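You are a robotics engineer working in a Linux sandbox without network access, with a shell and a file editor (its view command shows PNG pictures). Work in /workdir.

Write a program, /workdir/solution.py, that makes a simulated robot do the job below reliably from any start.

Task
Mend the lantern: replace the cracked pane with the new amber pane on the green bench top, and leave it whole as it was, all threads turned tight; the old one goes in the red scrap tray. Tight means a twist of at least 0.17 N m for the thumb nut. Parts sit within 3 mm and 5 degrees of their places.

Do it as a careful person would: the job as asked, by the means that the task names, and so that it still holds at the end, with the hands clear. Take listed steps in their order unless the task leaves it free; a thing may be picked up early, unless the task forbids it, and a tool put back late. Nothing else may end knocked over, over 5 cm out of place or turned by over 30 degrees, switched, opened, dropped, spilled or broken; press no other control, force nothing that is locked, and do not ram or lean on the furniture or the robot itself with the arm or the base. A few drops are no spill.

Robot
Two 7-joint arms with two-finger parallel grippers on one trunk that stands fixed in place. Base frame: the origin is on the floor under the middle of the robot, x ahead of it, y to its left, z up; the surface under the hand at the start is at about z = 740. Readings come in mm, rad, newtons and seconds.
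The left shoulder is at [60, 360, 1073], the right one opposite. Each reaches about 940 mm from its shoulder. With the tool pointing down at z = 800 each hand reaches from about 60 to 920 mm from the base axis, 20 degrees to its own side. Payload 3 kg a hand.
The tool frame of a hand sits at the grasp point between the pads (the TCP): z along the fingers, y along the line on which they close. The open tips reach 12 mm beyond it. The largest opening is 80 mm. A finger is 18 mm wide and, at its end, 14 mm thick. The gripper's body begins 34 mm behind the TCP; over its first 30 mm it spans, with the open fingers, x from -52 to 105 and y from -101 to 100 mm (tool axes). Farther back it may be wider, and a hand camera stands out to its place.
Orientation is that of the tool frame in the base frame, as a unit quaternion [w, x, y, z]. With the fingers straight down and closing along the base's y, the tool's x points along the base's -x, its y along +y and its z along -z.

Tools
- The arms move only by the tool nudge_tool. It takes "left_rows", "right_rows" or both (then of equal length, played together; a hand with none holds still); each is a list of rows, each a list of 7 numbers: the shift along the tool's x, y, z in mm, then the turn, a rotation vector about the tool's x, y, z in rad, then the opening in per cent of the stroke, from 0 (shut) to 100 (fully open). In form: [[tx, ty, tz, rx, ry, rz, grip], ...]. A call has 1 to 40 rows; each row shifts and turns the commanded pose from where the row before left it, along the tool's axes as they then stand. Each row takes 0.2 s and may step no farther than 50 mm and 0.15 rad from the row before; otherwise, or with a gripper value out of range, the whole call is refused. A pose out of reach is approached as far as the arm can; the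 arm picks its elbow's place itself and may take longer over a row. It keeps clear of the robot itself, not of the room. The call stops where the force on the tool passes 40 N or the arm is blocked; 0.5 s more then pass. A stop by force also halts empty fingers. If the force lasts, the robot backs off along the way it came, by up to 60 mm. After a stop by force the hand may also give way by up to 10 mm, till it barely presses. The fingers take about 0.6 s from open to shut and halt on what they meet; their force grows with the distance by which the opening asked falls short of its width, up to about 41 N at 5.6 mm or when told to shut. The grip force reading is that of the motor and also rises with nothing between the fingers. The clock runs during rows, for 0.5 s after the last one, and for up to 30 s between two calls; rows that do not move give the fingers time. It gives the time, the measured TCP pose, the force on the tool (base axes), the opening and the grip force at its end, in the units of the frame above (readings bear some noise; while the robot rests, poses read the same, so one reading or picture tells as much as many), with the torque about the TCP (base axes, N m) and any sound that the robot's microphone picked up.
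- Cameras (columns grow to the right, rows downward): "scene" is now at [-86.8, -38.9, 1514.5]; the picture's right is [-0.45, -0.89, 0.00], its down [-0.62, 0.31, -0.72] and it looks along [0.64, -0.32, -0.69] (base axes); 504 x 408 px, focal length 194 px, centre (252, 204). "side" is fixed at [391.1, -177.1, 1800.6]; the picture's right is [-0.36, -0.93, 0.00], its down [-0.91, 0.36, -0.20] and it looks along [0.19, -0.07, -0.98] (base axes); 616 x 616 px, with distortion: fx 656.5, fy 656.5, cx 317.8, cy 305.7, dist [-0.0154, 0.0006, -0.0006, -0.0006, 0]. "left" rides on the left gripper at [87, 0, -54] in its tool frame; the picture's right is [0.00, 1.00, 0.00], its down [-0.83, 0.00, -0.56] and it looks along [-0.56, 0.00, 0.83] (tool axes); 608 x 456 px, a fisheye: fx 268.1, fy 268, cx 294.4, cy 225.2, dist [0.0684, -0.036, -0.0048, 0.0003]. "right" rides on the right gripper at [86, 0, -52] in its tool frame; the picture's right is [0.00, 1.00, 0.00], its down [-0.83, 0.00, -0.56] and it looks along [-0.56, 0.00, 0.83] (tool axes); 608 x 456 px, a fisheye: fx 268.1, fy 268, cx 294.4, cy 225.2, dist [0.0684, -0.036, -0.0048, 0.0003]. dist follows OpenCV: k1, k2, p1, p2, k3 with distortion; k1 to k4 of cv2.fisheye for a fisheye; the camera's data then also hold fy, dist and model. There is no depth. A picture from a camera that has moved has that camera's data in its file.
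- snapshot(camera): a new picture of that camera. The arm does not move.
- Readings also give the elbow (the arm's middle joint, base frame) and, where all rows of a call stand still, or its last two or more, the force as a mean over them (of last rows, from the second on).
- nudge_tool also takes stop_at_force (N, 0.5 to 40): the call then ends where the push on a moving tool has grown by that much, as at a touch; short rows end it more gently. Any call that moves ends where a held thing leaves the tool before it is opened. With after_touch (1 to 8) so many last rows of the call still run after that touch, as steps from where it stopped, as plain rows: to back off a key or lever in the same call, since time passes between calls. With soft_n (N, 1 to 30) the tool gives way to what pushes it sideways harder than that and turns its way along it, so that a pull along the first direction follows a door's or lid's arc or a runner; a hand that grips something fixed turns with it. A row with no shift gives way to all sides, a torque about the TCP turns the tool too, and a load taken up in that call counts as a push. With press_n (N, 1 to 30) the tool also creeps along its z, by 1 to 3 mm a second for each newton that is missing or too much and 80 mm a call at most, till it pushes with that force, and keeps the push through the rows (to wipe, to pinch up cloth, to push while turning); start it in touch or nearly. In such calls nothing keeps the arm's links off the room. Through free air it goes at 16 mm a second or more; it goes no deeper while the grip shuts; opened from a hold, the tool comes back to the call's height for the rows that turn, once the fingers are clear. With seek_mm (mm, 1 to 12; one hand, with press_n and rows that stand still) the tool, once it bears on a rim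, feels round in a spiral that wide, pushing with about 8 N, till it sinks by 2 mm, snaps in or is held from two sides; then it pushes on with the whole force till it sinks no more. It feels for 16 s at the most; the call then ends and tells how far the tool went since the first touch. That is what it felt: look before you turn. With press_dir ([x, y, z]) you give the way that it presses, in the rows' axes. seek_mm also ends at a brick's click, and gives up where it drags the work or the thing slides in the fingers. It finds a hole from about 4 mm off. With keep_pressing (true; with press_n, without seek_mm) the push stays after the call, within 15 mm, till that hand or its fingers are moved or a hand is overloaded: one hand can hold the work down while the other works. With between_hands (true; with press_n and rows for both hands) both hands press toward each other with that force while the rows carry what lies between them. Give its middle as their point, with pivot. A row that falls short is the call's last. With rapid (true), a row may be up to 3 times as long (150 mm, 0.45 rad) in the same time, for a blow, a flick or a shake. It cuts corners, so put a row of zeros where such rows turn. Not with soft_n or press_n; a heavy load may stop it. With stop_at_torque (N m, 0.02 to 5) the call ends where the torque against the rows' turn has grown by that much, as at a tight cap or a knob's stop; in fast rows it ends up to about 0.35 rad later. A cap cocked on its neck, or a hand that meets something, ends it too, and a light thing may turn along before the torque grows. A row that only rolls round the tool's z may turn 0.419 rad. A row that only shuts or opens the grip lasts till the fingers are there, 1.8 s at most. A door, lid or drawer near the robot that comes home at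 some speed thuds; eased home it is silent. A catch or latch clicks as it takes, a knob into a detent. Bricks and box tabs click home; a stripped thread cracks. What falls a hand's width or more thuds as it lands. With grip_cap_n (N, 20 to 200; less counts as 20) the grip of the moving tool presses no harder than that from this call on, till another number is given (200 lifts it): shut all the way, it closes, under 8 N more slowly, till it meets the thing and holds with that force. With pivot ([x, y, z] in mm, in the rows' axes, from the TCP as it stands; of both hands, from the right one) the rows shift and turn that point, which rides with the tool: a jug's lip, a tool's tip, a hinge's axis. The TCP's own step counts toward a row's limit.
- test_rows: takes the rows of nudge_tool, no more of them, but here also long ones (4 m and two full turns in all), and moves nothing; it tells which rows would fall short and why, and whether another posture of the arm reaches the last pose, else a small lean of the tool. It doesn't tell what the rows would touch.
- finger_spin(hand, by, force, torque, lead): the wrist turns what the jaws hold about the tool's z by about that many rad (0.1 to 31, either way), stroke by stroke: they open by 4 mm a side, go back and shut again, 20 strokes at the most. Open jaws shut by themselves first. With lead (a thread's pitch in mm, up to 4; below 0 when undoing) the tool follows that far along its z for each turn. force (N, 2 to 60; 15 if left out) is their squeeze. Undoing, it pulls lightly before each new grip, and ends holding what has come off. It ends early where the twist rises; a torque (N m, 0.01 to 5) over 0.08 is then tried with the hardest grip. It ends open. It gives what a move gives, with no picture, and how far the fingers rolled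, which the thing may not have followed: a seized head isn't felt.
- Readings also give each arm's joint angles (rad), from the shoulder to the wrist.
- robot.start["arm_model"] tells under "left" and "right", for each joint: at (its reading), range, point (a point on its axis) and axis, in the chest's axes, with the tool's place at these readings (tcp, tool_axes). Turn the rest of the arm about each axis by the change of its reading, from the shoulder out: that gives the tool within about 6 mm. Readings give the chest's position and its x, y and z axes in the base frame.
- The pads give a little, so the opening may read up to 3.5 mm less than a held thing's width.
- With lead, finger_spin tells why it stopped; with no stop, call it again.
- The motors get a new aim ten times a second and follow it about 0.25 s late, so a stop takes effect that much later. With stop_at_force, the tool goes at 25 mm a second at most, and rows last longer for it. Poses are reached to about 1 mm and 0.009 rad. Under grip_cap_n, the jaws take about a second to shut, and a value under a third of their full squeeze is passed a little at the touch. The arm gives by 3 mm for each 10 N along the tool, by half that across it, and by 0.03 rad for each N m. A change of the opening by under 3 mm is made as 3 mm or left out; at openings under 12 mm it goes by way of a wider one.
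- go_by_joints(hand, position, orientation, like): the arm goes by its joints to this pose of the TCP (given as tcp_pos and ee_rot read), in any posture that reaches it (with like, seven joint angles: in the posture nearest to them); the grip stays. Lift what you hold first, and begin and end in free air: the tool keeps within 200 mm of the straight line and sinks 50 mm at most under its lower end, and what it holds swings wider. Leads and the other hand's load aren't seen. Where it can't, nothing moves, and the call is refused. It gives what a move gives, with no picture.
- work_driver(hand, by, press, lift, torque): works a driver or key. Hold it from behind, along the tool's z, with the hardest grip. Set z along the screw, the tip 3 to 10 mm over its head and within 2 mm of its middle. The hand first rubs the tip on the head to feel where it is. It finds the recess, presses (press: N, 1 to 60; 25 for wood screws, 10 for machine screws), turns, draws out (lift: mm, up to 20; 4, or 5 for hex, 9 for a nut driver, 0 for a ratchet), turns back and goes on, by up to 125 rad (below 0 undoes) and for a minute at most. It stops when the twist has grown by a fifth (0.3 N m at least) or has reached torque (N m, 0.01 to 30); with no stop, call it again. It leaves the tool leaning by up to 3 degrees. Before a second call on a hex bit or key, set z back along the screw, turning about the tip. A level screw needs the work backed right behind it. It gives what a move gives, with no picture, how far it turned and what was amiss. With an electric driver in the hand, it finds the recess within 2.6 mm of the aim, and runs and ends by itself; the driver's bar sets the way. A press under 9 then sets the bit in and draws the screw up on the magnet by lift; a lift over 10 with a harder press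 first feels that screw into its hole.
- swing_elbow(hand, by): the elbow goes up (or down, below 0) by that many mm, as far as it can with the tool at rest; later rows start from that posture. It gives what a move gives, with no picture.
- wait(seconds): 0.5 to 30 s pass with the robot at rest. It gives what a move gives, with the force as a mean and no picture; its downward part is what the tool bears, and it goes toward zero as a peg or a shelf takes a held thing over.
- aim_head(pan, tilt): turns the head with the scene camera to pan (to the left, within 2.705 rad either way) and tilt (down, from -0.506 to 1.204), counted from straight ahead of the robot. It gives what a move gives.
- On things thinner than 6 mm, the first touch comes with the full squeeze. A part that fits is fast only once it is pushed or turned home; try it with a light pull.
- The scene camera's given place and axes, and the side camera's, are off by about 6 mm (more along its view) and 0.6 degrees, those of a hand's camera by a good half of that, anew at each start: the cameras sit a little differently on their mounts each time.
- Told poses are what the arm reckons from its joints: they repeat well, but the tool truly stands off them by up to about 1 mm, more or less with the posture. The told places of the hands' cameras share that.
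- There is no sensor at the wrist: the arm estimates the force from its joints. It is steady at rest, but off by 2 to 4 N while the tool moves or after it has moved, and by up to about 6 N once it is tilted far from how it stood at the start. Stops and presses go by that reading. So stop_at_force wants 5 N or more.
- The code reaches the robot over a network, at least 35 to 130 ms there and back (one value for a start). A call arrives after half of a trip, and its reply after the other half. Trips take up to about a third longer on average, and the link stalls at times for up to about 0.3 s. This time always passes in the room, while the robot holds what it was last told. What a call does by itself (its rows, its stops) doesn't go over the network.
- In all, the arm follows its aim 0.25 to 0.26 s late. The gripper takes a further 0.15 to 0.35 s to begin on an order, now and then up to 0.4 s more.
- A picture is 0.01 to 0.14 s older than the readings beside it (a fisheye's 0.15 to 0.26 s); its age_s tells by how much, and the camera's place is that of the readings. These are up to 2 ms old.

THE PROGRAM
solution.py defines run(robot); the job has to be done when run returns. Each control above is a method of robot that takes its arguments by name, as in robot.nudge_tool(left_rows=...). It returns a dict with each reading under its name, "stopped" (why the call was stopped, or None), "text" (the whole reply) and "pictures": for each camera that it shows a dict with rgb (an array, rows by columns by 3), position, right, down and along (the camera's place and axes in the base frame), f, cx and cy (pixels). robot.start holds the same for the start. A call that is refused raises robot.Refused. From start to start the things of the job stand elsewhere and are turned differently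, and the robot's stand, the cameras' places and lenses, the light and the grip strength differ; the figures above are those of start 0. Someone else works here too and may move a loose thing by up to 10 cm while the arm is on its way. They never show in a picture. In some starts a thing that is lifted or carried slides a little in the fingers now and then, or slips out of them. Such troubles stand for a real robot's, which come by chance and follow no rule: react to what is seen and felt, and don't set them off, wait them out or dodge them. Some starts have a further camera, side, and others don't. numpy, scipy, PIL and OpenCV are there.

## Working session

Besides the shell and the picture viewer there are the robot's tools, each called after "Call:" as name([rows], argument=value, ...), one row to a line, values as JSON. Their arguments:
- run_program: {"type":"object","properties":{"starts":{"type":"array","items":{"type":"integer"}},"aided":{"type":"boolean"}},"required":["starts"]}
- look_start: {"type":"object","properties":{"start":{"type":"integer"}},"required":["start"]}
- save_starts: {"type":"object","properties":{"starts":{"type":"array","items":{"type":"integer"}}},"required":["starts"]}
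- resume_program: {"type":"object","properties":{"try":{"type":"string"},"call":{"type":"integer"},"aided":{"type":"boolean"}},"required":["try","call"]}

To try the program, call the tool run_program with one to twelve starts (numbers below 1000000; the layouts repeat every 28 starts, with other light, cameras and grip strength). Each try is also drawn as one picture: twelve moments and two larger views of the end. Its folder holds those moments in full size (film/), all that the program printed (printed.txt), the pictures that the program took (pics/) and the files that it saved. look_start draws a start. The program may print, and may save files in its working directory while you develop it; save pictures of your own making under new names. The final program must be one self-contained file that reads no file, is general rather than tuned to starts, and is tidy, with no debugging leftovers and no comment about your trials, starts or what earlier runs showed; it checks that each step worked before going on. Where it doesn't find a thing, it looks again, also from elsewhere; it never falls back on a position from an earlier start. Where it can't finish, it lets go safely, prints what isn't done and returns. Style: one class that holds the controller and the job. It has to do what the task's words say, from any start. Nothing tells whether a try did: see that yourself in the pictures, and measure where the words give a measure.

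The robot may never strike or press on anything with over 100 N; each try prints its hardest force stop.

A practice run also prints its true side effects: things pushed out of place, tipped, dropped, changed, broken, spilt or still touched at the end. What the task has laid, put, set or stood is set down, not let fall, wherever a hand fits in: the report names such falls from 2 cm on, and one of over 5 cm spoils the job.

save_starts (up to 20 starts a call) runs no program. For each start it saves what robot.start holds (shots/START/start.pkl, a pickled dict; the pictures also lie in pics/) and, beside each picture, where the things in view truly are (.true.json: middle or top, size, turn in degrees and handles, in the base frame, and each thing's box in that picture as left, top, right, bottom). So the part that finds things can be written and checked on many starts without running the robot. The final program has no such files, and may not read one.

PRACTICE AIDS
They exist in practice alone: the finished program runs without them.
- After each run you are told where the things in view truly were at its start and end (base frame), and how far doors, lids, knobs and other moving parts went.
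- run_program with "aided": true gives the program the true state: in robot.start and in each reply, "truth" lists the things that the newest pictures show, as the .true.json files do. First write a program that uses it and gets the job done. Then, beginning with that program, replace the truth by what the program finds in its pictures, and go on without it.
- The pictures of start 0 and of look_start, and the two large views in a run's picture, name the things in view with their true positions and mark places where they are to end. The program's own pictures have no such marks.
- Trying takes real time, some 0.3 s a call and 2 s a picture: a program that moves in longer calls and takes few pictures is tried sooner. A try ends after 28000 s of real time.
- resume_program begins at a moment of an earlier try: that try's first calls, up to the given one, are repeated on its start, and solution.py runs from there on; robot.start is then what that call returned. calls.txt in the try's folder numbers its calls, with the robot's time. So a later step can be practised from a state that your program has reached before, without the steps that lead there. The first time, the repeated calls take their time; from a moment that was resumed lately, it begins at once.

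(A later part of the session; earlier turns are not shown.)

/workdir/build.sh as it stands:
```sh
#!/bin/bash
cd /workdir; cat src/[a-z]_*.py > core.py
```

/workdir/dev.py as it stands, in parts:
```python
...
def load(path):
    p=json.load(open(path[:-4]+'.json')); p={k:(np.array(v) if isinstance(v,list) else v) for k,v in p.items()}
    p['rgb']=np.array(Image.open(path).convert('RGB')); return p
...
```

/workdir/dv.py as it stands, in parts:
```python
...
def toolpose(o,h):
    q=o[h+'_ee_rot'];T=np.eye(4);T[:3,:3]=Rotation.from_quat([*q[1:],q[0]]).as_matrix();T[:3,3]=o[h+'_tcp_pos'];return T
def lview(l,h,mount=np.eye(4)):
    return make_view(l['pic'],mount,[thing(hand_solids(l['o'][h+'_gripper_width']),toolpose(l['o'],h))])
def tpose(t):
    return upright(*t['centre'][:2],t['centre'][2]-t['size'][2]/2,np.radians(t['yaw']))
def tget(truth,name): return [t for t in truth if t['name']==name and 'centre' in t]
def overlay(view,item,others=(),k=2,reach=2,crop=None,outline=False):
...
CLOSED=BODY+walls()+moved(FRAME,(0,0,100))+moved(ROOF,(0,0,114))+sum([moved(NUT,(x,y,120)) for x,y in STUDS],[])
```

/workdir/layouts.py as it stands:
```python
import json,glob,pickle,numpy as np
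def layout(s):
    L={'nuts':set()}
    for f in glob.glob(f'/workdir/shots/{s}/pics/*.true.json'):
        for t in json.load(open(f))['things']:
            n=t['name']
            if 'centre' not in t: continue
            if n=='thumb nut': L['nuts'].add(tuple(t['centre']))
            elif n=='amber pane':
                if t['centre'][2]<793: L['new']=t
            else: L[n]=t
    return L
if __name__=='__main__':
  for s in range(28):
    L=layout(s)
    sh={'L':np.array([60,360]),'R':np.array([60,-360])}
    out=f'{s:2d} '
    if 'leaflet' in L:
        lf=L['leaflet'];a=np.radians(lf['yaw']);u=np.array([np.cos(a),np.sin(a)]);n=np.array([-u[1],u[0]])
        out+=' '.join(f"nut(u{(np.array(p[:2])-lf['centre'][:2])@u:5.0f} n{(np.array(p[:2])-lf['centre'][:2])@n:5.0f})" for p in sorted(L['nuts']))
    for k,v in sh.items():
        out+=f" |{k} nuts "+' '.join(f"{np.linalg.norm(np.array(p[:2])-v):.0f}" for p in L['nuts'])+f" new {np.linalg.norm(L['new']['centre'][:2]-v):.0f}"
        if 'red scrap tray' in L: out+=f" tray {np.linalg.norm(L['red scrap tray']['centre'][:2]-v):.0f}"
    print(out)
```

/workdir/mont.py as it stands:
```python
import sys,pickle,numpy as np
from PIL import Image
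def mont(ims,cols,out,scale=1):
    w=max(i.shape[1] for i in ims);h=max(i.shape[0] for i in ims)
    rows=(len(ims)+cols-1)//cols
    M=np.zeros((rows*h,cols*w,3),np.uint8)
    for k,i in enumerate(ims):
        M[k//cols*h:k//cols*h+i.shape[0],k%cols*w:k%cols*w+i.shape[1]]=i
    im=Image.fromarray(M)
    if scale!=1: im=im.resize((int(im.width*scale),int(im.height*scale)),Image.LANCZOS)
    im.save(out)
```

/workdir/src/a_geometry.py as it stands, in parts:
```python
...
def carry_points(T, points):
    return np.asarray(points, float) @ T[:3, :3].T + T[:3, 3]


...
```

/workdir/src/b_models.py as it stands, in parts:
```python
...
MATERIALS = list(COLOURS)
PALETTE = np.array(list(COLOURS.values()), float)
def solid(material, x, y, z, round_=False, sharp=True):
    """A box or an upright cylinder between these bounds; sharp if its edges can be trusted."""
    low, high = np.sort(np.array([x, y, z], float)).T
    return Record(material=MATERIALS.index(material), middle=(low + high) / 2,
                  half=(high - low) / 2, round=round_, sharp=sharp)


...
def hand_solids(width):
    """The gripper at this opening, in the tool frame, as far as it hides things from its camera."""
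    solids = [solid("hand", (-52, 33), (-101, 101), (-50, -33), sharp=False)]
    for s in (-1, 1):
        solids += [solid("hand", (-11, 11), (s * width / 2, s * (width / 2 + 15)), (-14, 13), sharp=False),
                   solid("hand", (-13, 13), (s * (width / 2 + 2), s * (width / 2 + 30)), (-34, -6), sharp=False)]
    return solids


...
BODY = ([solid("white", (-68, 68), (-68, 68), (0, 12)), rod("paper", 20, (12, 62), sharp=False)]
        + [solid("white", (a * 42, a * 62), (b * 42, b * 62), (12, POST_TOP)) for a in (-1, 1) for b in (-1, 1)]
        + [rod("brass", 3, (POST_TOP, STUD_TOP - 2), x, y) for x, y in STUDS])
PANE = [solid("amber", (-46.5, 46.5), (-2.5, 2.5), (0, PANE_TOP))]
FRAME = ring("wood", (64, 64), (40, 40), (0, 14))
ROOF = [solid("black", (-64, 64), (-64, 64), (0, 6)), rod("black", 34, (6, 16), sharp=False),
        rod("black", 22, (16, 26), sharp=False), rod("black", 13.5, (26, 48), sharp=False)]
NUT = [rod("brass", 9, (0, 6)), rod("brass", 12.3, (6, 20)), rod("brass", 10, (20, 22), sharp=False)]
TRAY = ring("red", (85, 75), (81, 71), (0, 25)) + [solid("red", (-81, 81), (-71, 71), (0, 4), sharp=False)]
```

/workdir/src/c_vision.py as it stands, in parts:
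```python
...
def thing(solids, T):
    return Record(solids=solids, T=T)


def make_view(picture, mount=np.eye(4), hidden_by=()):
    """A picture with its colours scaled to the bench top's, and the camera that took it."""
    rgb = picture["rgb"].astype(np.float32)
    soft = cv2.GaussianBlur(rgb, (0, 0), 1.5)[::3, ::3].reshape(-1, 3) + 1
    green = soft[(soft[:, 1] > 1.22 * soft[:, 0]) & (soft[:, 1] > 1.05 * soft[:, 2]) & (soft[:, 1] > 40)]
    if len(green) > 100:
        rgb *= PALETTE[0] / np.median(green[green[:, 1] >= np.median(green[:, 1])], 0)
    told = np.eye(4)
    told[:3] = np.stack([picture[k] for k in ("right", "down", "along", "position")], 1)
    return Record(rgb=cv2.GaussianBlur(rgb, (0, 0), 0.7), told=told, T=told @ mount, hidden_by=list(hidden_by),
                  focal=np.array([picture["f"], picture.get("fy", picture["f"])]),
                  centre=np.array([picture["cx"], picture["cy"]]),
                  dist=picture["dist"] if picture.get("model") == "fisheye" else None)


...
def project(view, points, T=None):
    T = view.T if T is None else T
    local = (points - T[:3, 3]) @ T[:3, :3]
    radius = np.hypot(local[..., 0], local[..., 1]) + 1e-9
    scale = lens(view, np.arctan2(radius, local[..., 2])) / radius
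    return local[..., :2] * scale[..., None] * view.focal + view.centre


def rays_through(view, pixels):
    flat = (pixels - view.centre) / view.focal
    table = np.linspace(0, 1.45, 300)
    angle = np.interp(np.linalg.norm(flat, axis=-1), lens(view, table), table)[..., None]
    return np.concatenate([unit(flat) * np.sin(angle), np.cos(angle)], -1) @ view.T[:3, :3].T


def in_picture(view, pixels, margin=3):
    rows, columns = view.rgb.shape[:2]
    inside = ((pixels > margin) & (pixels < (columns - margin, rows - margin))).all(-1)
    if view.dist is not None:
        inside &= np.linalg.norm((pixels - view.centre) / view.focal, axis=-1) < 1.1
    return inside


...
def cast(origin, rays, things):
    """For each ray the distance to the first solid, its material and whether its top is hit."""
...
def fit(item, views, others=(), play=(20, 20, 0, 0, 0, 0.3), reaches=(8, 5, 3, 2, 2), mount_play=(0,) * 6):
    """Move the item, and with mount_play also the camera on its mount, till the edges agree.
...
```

View /workdir/my/m.png

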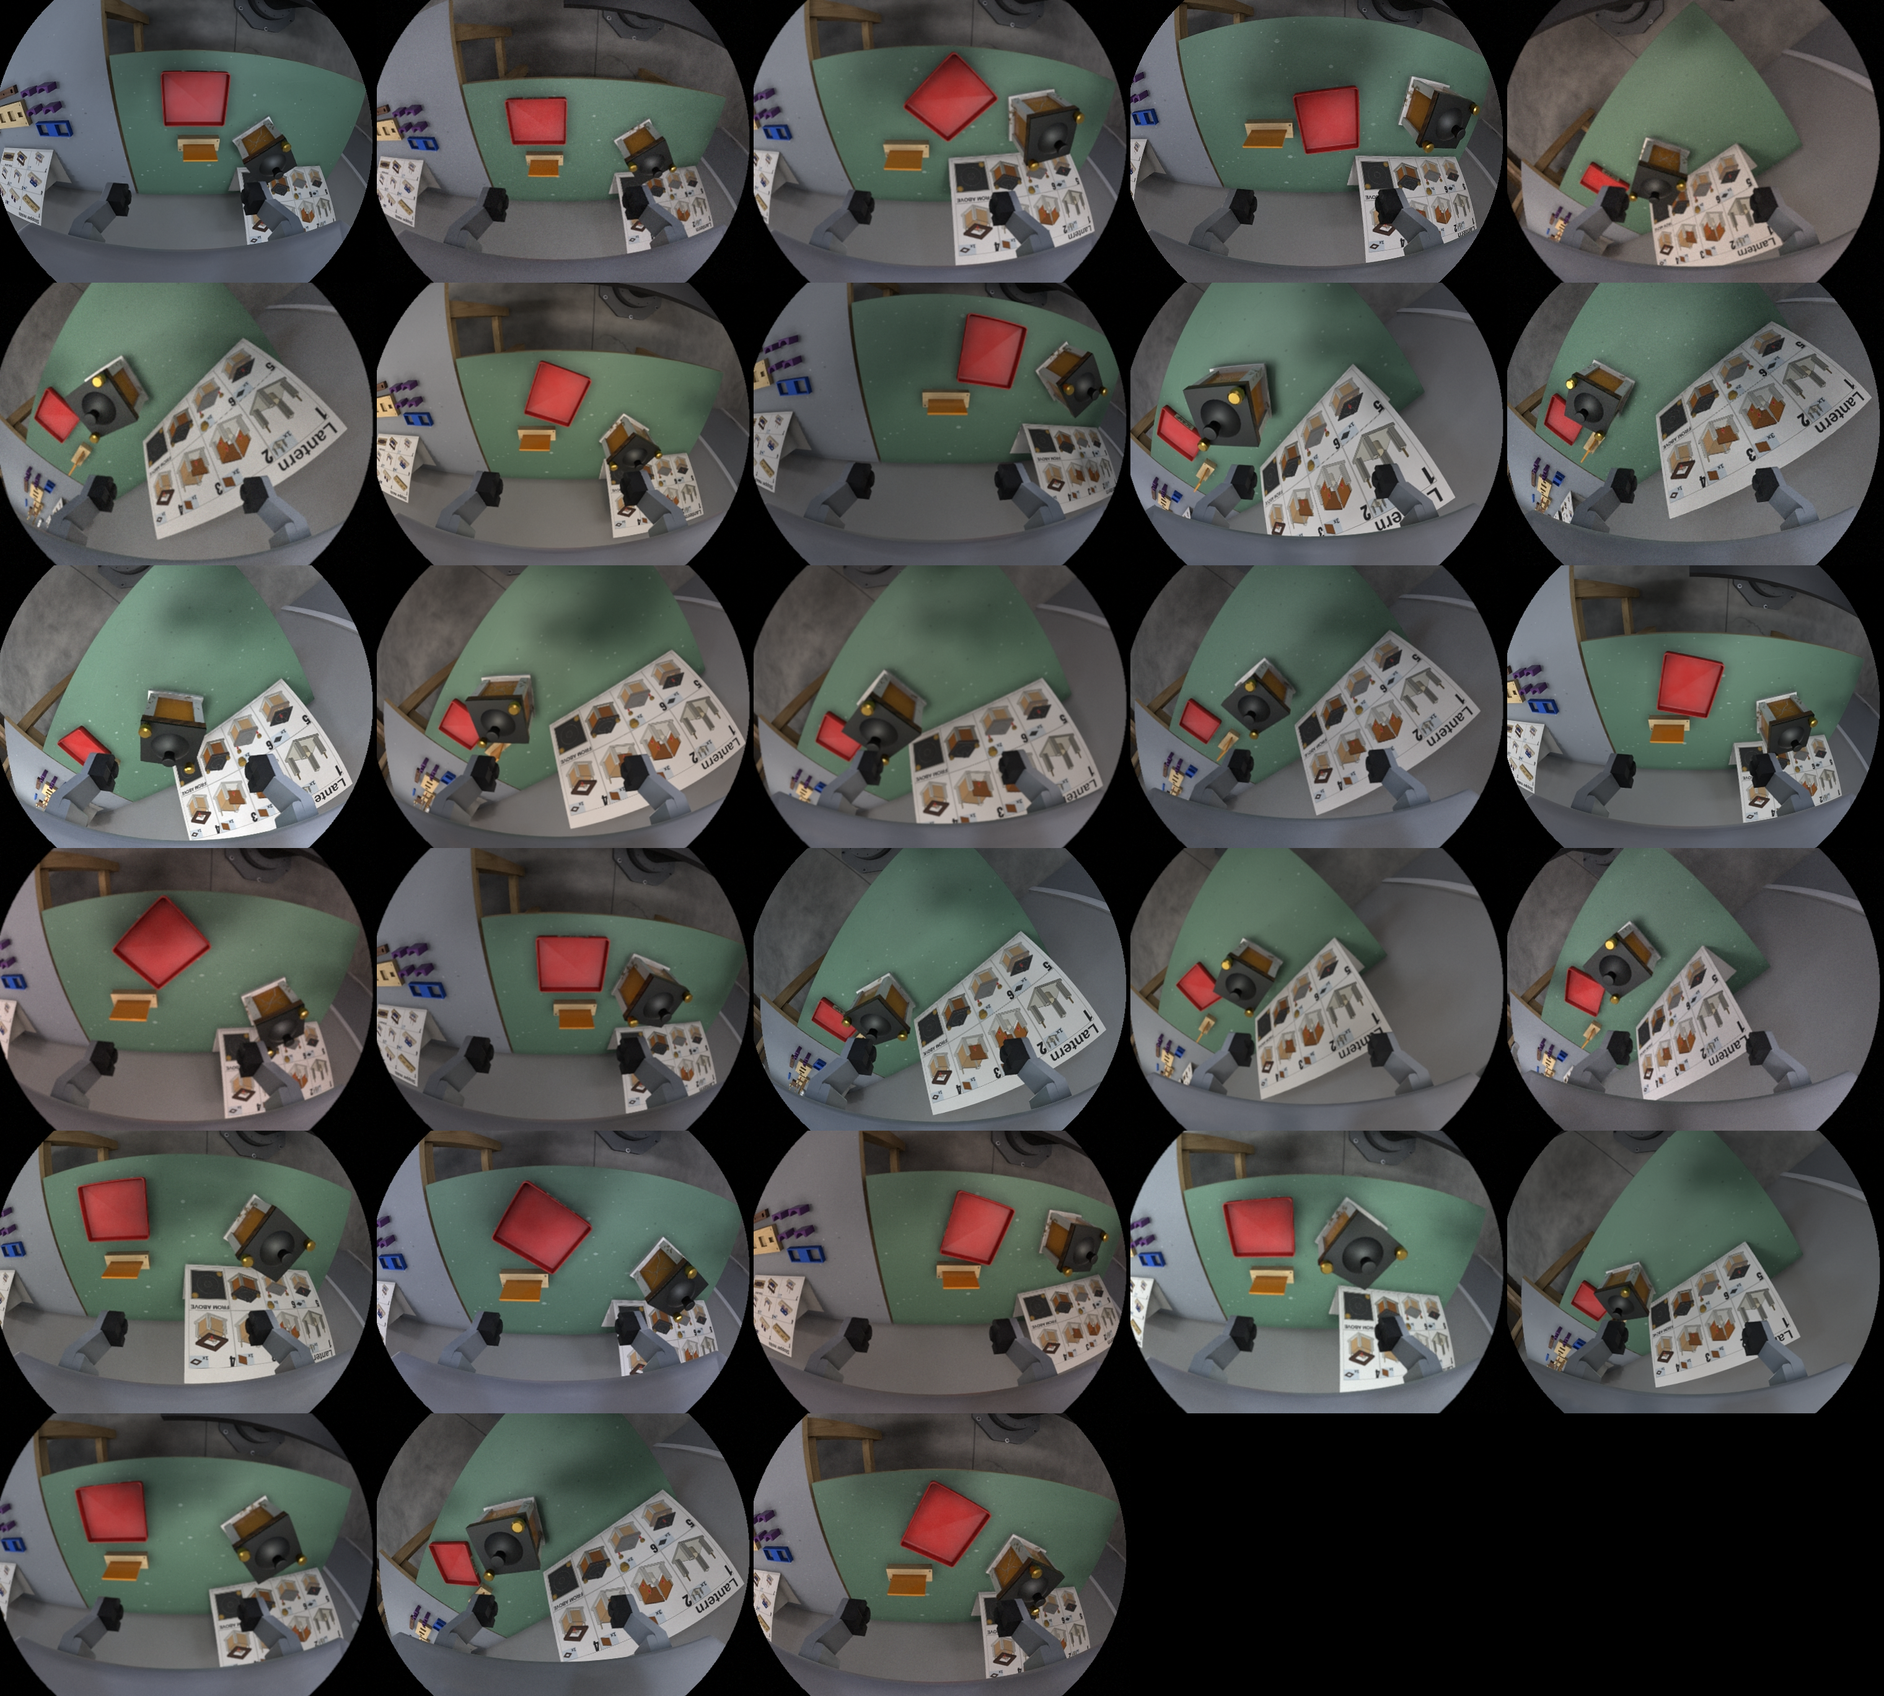

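```bash
cd /workdir; python3 - <<'E'
import re
s=open('src/c_vision.py').read()
a=s.index('    soft = cv2.GaussianBlur(rgb, (0, 0), 1.5)');b=s.index('    told = np.eye(4)')
s=s[:a]+'''    soft = cv2.GaussianBlur(rgb, (0, 0), 1.5)[::3, ::3].reshape(-1, 3) + 1
    red, green, blue = np.log(soft).T
    bench = soft[(2 * green - red - blue > 0.3) & (green > red + 0.05) & (green > blue) & (soft[:, 1] > 40)]
    if len(bench) > 100:
        rgb *= PALETTE[0] / np.median(bench[bench[:, 1] >= np.median(bench[:, 1])], 0)
'''+s[b:]
open('src/c_vision.py','w').write(s)
s=open('src/b_models.py').read()
s=s.replace('(-52, 33), (-101, 101), (-50, -33)','(-52, 27), (-101, 101), (-50, -36)').replace('(-11, 11), (s * width / 2, s * (width / 2 + 15)), (-14, 13)','(-10, 10), (s * width / 2, s * (width / 2 + 14)), (-10, 11)').replace('(-13, 13), (s * (width / 2 + 2), s * (width / 2 + 30)), (-34, -6)','(-11, 11), (s * (width / 2 + 4), s * (width / 2 + 28)), (-36, -8)')
open('src/b_models.py','w').write(s)
E
./build.sh; cat > t7.py <<'E'
from dv import *
from layouts import layout
from collections import defaultdict
S=defaultdict(list)
def gather(v,things,tag,er=5):
    H,W=v.rgb.shape[:2];px=np.stack(np.meshgrid(np.arange(W),np.arange(H)),-1).reshape(-1,2).astype(float)
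    d,m,t=cast(v.T[:3,3],rays_through(v,px),things+v.hidden_by);lab=(m*2+t).reshape(H,W);ok=in_picture(v,px).reshape(H,W)
    for k in np.unique(lab):
        if k<2: continue
        M=cv2.erode(((lab==k)&ok).astype(np.uint8),np.ones((er,er)))>0
        if M.sum()>10:
            c=v.rgb[M]+8; c=c[np.random.randint(len(c),size=200)]
            S[tag,MATERIALS[k//2],k%2].append(np.stack([np.log(c[:,0]/c[:,1]),np.log(c[:,2]/c[:,1]),c.mean(1)-8,*(c-8).T],1))
for s in range(28):
    st=pickle.load(open(f'shots/{s}/start.pkl','rb'));L=layout(s)
    h='left' if L['white lantern']['centre'][1]>0 else 'right'
    v=make_view(st['pictures'][h],hidden_by=[thing(hand_solids(80),toolpose(st,h))])
    r=fit(thing(CLOSED,tpose(L['white lantern'])),[v])
    th=[thing(CLOSED,r.T),thing(PANE,tpose(L['new']))]
    if 'red scrap tray' in L: th.append(thing(TRAY,tpose(L['red scrap tray'])))
    gather(v,th,'start')
for s in (0,4,9,15,18,20,23,24):
    L=pickle.load(open(f'runs/009_start{s}/log.pkl','rb'));h='right' if s in(0,15,20,23) else 'left'
    for l in L:
        if l['tag'] in('a','c','g','h','i'):
            gather(lview(l,h,np.load(f'my/mount{s}.npy')),[thing(CLOSED,tpose(tget(L[0]['truth'],'white lantern')[0]))],'near')
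for r in ('010','011','012'):
    for l in pickle.load(open(f'runs/{r}_start0/log.pkl','rb')):
        th=[]
        for n,m in(('white lantern',BODY),('lantern frame',FRAME),('lantern roof',ROOF),('amber pane',PANE),('cracked pane',PANE),('thumb nut',NUT)):
            th+=[thing(m,tpose(t)) for t in tget(l['truth'],n)]
        gather(lview(l,'right',np.load('my/mount0.npy')),th,'open')
for k in sorted(S,key=lambda k:(k[1],k[2])):
    A=np.concatenate(S[k]);p=np.percentile(A,[10,50,90],axis=0)
    print(k,len(S[k]),'a',p[:,0].round(2),'b',p[:,1].round(2),'lum',p[:,2].round(0),p[1,3:].round(0))
E
python3 t7.py
```

```text
('start', 'amber', np.int64(0)) 28 a [0.07 0.2  0.36] b [-1.09 -0.83 -0.41] lum [46. 60. 76.] [83. 68. 23.]
('near', 'amber', np.int64(0)) 24 a [0.04 0.18 0.25] b [-0.96 -0.64 -0.2 ] lum [47. 61. 94.] [84. 68. 31.]
('open', 'amber', np.int64(0)) 14 a [0.07 0.22 0.34] b [-1.11 -0.59 -0.24] lum [ 43.  64. 100.] [91. 70. 32.]
('open', 'amber', np.int64(1)) 6 a [0.22 0.31 0.35] b [-1.29 -0.92 -0.59] lum [ 52.  70. 120.] [104.  76.  29.]
('start', 'black', np.int64(0)) 28 a [-0.16 -0.09 -0.01] b [-0.1  -0.04  0.02] lum [ 4.  8. 19.] [7. 8. 8.]
('near', 'black', np.int64(0)) 40 a [-0.17 -0.12 -0.02] b [-0.13 -0.04  0.01] lum [ 5. 13. 64.] [12. 14. 12.]
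('open', 'black', np.int64(0)) 10 a [-0.18 -0.14 -0.06] b [-0.1  -0.04  0.  ] lum [ 4. 10. 37.] [ 9. 12. 10.]
('start', 'black', np.int64(1)) 28 a [-0.18 -0.15 -0.12] b [-0.08 -0.05 -0.02] lum [32. 41. 59.] [37. 45. 42.]
('near', 'black', np.int64(1)) 40 a [-0.17 -0.14 -0.1 ] b [-0.08 -0.05 -0.02] lum [23. 37. 53.] [34. 40. 38.]
('open', 'black', np.int64(1)) 12 a [-0.17 -0.15 -0.11] b [-0.06 -0.03 -0.01] lum [16. 34. 58.] [30. 36. 35.]
('start', 'brass', np.int64(0)) 28 a [-0.17  0.02  0.18] b [-1.14 -0.95 -0.73] lum [17. 32. 44.] [41. 42. 11.]
('near', 'brass', np.int64(0)) 40 a [-0.15  0.05  0.16] b [-1.03 -0.84 -0.59] lum [11. 25. 45.] [33. 31.  9.]
('open', 'brass', np.int64(0)) 17 a [-0.2  -0.01  0.1 ] b [-1.06 -0.84 -0.61] lum [ 24.  41. 103.] [48. 55. 17.]
('start', 'brass', np.int64(1)) 25 a [-0.03  0.04  0.07] b [-0.81 -0.74 -0.62] lum [ 66.  81. 158.] [103.  98.  43.]
('near', 'brass', np.int64(1)) 40 a [0.02 0.06 0.09] b [-0.82 -0.74 -0.56] lum [ 58.  79. 129.] [101.  94.  41.]
('open', 'brass', np.int64(1)) 16 a [0.03 0.06 0.1 ] b [-0.8  -0.76 -0.69] lum [ 52.  93. 123.] [120. 112.  49.]
('start', 'hand', np.int64(0)) 28 a [-0.21 -0.17 -0.13] b [-0.04  0.02  0.07] lum [ 58.  89. 111.] [77. 93. 96.]
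('near', 'hand', np.int64(0)) 40 a [-0.21 -0.16 -0.11] b [-0.07 -0.01  0.05] lum [ 44.  88. 121.] [78. 93. 93.]
('open', 'hand', np.int64(0)) 20 a [-0.21 -0.15 -0.09] b [-0.09 -0.02  0.02] lum [ 61. 102. 129.] [ 92. 110. 106.]
('start', 'hand', np.int64(1)) 28 a [-0.21 -0.16 -0.07] b [-0.07  0.    0.05] lum [ 19.  86. 120.] [73. 91. 90.]
('near', 'hand', np.int64(1)) 40 a [-0.18 -0.15 -0.07] b [-0.06  0.    0.05] lum [ 21.  91. 123.] [81. 96. 96.]
('open', 'hand', np.int64(1)) 20 a [-0.18 -0.14 -0.11] b [-0.04 -0.02  0.02] lum [ 92. 120. 138.] [110. 126. 122.]
('open', 'paper', np.int64(0)) 5 a [-0.1  -0.06 -0.02] b [-0.17 -0.15 -0.13] lum [ 37.  65. 158.] [66. 70. 59.]
('open', 'paper', np.int64(1)) 5 a [-0.1  -0.08  0.13] b [-0.28 -0.16 -0.14] lum [ 47. 144. 174.] [144. 157. 131.]
('start', 'red', np.int64(0)) 25 a [0.47 1.2  1.43] b [-0.18 -0.07 -0.01] lum [35. 45. 58.] [94. 21. 19.]
('start', 'red', np.int64(1)) 25 a [0.63 0.75 0.89] b [-0.06 -0.04 -0.02] lum [ 74.  94. 107.] [152.  67.  64.]
('start', 'white', np.int64(0)) 28 a [-0.23 -0.19 -0.13] b [-0.12 -0.08 -0.04] lum [ 79.  96. 114.] [ 86. 106.  97.]
('near', 'white', np.int64(0)) 30 a [-0.2  -0.17 -0.09] b [-0.11 -0.06 -0.02] lum [ 77. 102. 119.] [ 91. 110. 104.]
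('open', 'white', np.int64(0)) 15 a [-0.23 -0.17 -0.04] b [-0.12 -0.08 -0.05] lum [ 72.  99. 123.] [ 94. 107.  99.]
('start', 'white', np.int64(1)) 26 a [-0.15 -0.13 -0.09] b [-0.11 -0.07 -0.05] lum [ 67. 121. 169.] [115. 128. 118.]
('near', 'white', np.int64(1)) 38 a [-0.14 -0.11 -0.08] b [-0.09 -0.06 -0.04] lum [ 98. 125. 186.] [119. 133. 125.]
('open', 'white', np.int64(1)) 18 a [-0.13 -0.11 -0.06] b [-0.11 -0.06 -0.04] lum [ 98. 154. 202.] [146. 163. 153.]
('start', 'wood', np.int64(0)) 18 a [0.   0.11 0.22] b [-0.39 -0.33 -0.27] lum [25. 31. 35.] [38. 33. 21.]
('near', 'wood', np.int64(0)) 23 a [-0.03  0.09  0.18] b [-0.37 -0.3  -0.19] lum [24. 32. 41.] [38. 34. 23.]
('open', 'wood', np.int64(0)) 10 a [-0.07  0.03  0.19] b [-0.34 -0.3  -0.24] lum [17. 26. 44.] [31. 29. 19.]
('open', 'wood', np.int64(1)) 10 a [0.09 0.14 0.18] b [-0.29 -0.22 -0.15] lum [36. 66. 84.] [77. 67. 53.]
```

```bash
cd /workdir; cat > t8.py <<'E'
from dv import *
ims=[]
def draw(im,v,T,segs,k,c=(255,0,255)):
    for a,b in segs:
        P=project(v,carry_points(T,np.linspace(a,b,60)))*k+(k-1)/2
        for p in P: cv2.circle(im,(int(round(p[0])),int(round(p[1]))),1,c,-1)
for s,tags in ((15,('high','b')),(20,('e','i')),(9,('high','i'))):
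    L=pickle.load(open(f'runs/009_start{s}/log.pkl','rb'));h='right' if s in(0,15,20,23) else 'left'
    lf=[t for l in L for t in tget(l['truth'],'leaflet')][0];print(lf)
    T=tpose(lf)
    for l in L:
        if l['tag'] in tags:
            v=lview(l,h,np.load(f'my/mount{s}.npy'));k=1.5
            im=cv2.resize(np.clip(v.rgb*1.2,0,255).astype(np.uint8),None,fx=k,fy=k)
            segs=[((-210,-68,0),(210,-68,0)),((-210,0,290),(210,0,290))]+[((u,n,0),(u,0,290)) for u in(-210,210) for n in(-68,68)]
            draw(im,v,T,segs,k);ims.append(im)
mont(ims,2,'my/m.png')
E
python3 t8.py
```

```text
{'name': 'leaflet', 'centre': [769.0, -150.0, 885.0], 'size': [420.0, 136.0, 290.0], 'yaw': -90.0, 'tilt': 0, 'foot_top_z': [740.0, 1030.0]}
{'name': 'leaflet', 'centre': [667.0, -238.0, 885.0], 'size': [420.0, 136.0, 290.0], 'yaw': -93.0, 'tilt': 0, 'foot_top_z': [740.0, 1030.0]}
{'name': 'leaflet', 'centre': [670.0, 388.0, 885.0], 'size': [420.0, 136.0, 290.0], 'yaw': -48.0, 'tilt': 0, 'foot_top_z': [740.0, 1030.0]}
```

View /workdir/my/m.png

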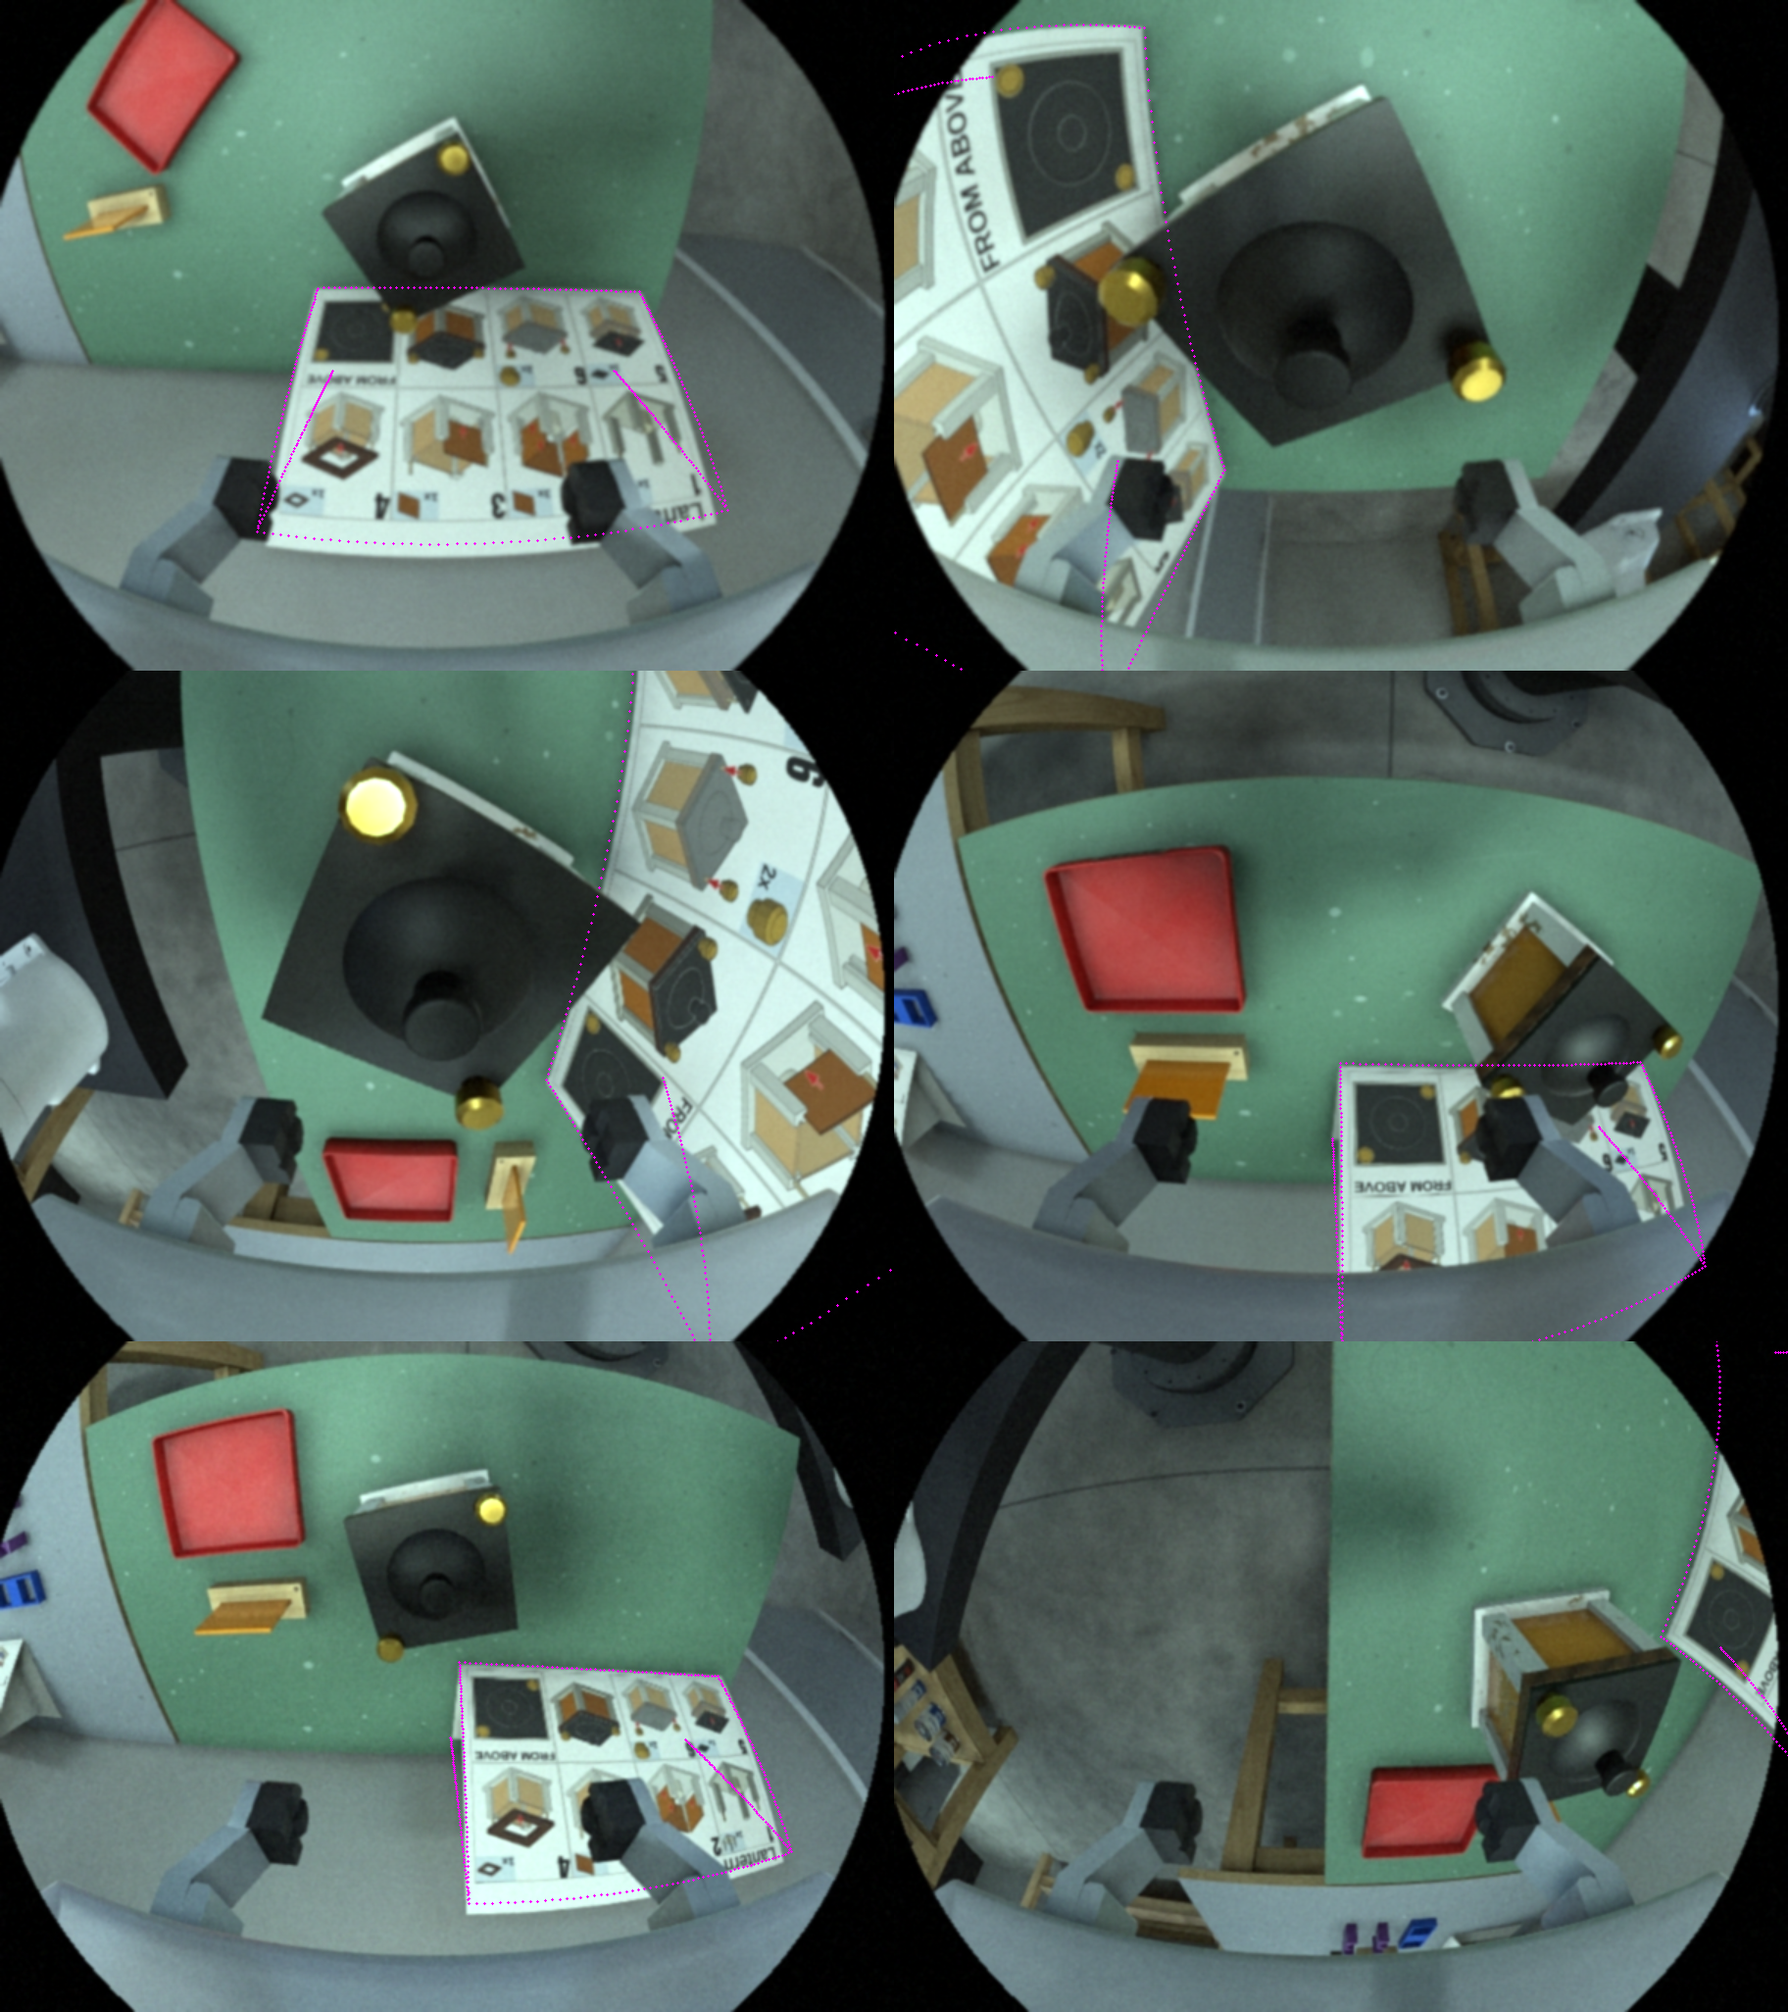

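```bash
cd /workdir; cat > t9.py <<'E'
from dv import *
ims=[]
RACK=[solid('pine',(-60,60),(-20,20),(-8,14))]
for s,tags in ((0,('i','c','e','g')),(20,('e','i'))):
    L=pickle.load(open(f'runs/009_start{s}/log.pkl','rb'));h='right' if s in(0,15,20,23) else 'left'
    t=[t for l in L for t in tget(l['truth'],'amber pane') if t['centre'][2]<793][0]
    for l in L:
        if l['tag'] in tags:
            v=lview(l,h,np.load(f'my/mount{s}.npy'))
            ims.append(overlay(v,thing(PANE+RACK,tpose(t)),k=4,crop=(30,75)))
L=pickle.load(open(f'runs/012_start0/log.pkl','rb'))
for l in L:
    if l['tag'] in('nut_pre','nut_held','nut_near'):
        v=lview(l,'right',np.load('my/mount0.npy'))
        t=min(tget(l['truth'],'thumb nut'),key=lambda t:np.linalg.norm(np.array(t['centre'])-l['o']['right_tcp_pos']))
        ims.append(overlay(v,thing(NUT,tpose(t)),k=6,crop=(11,50)))
mont(ims,3,'my/m.png')
E
python3 t9.py
```

```text
(no output)
```

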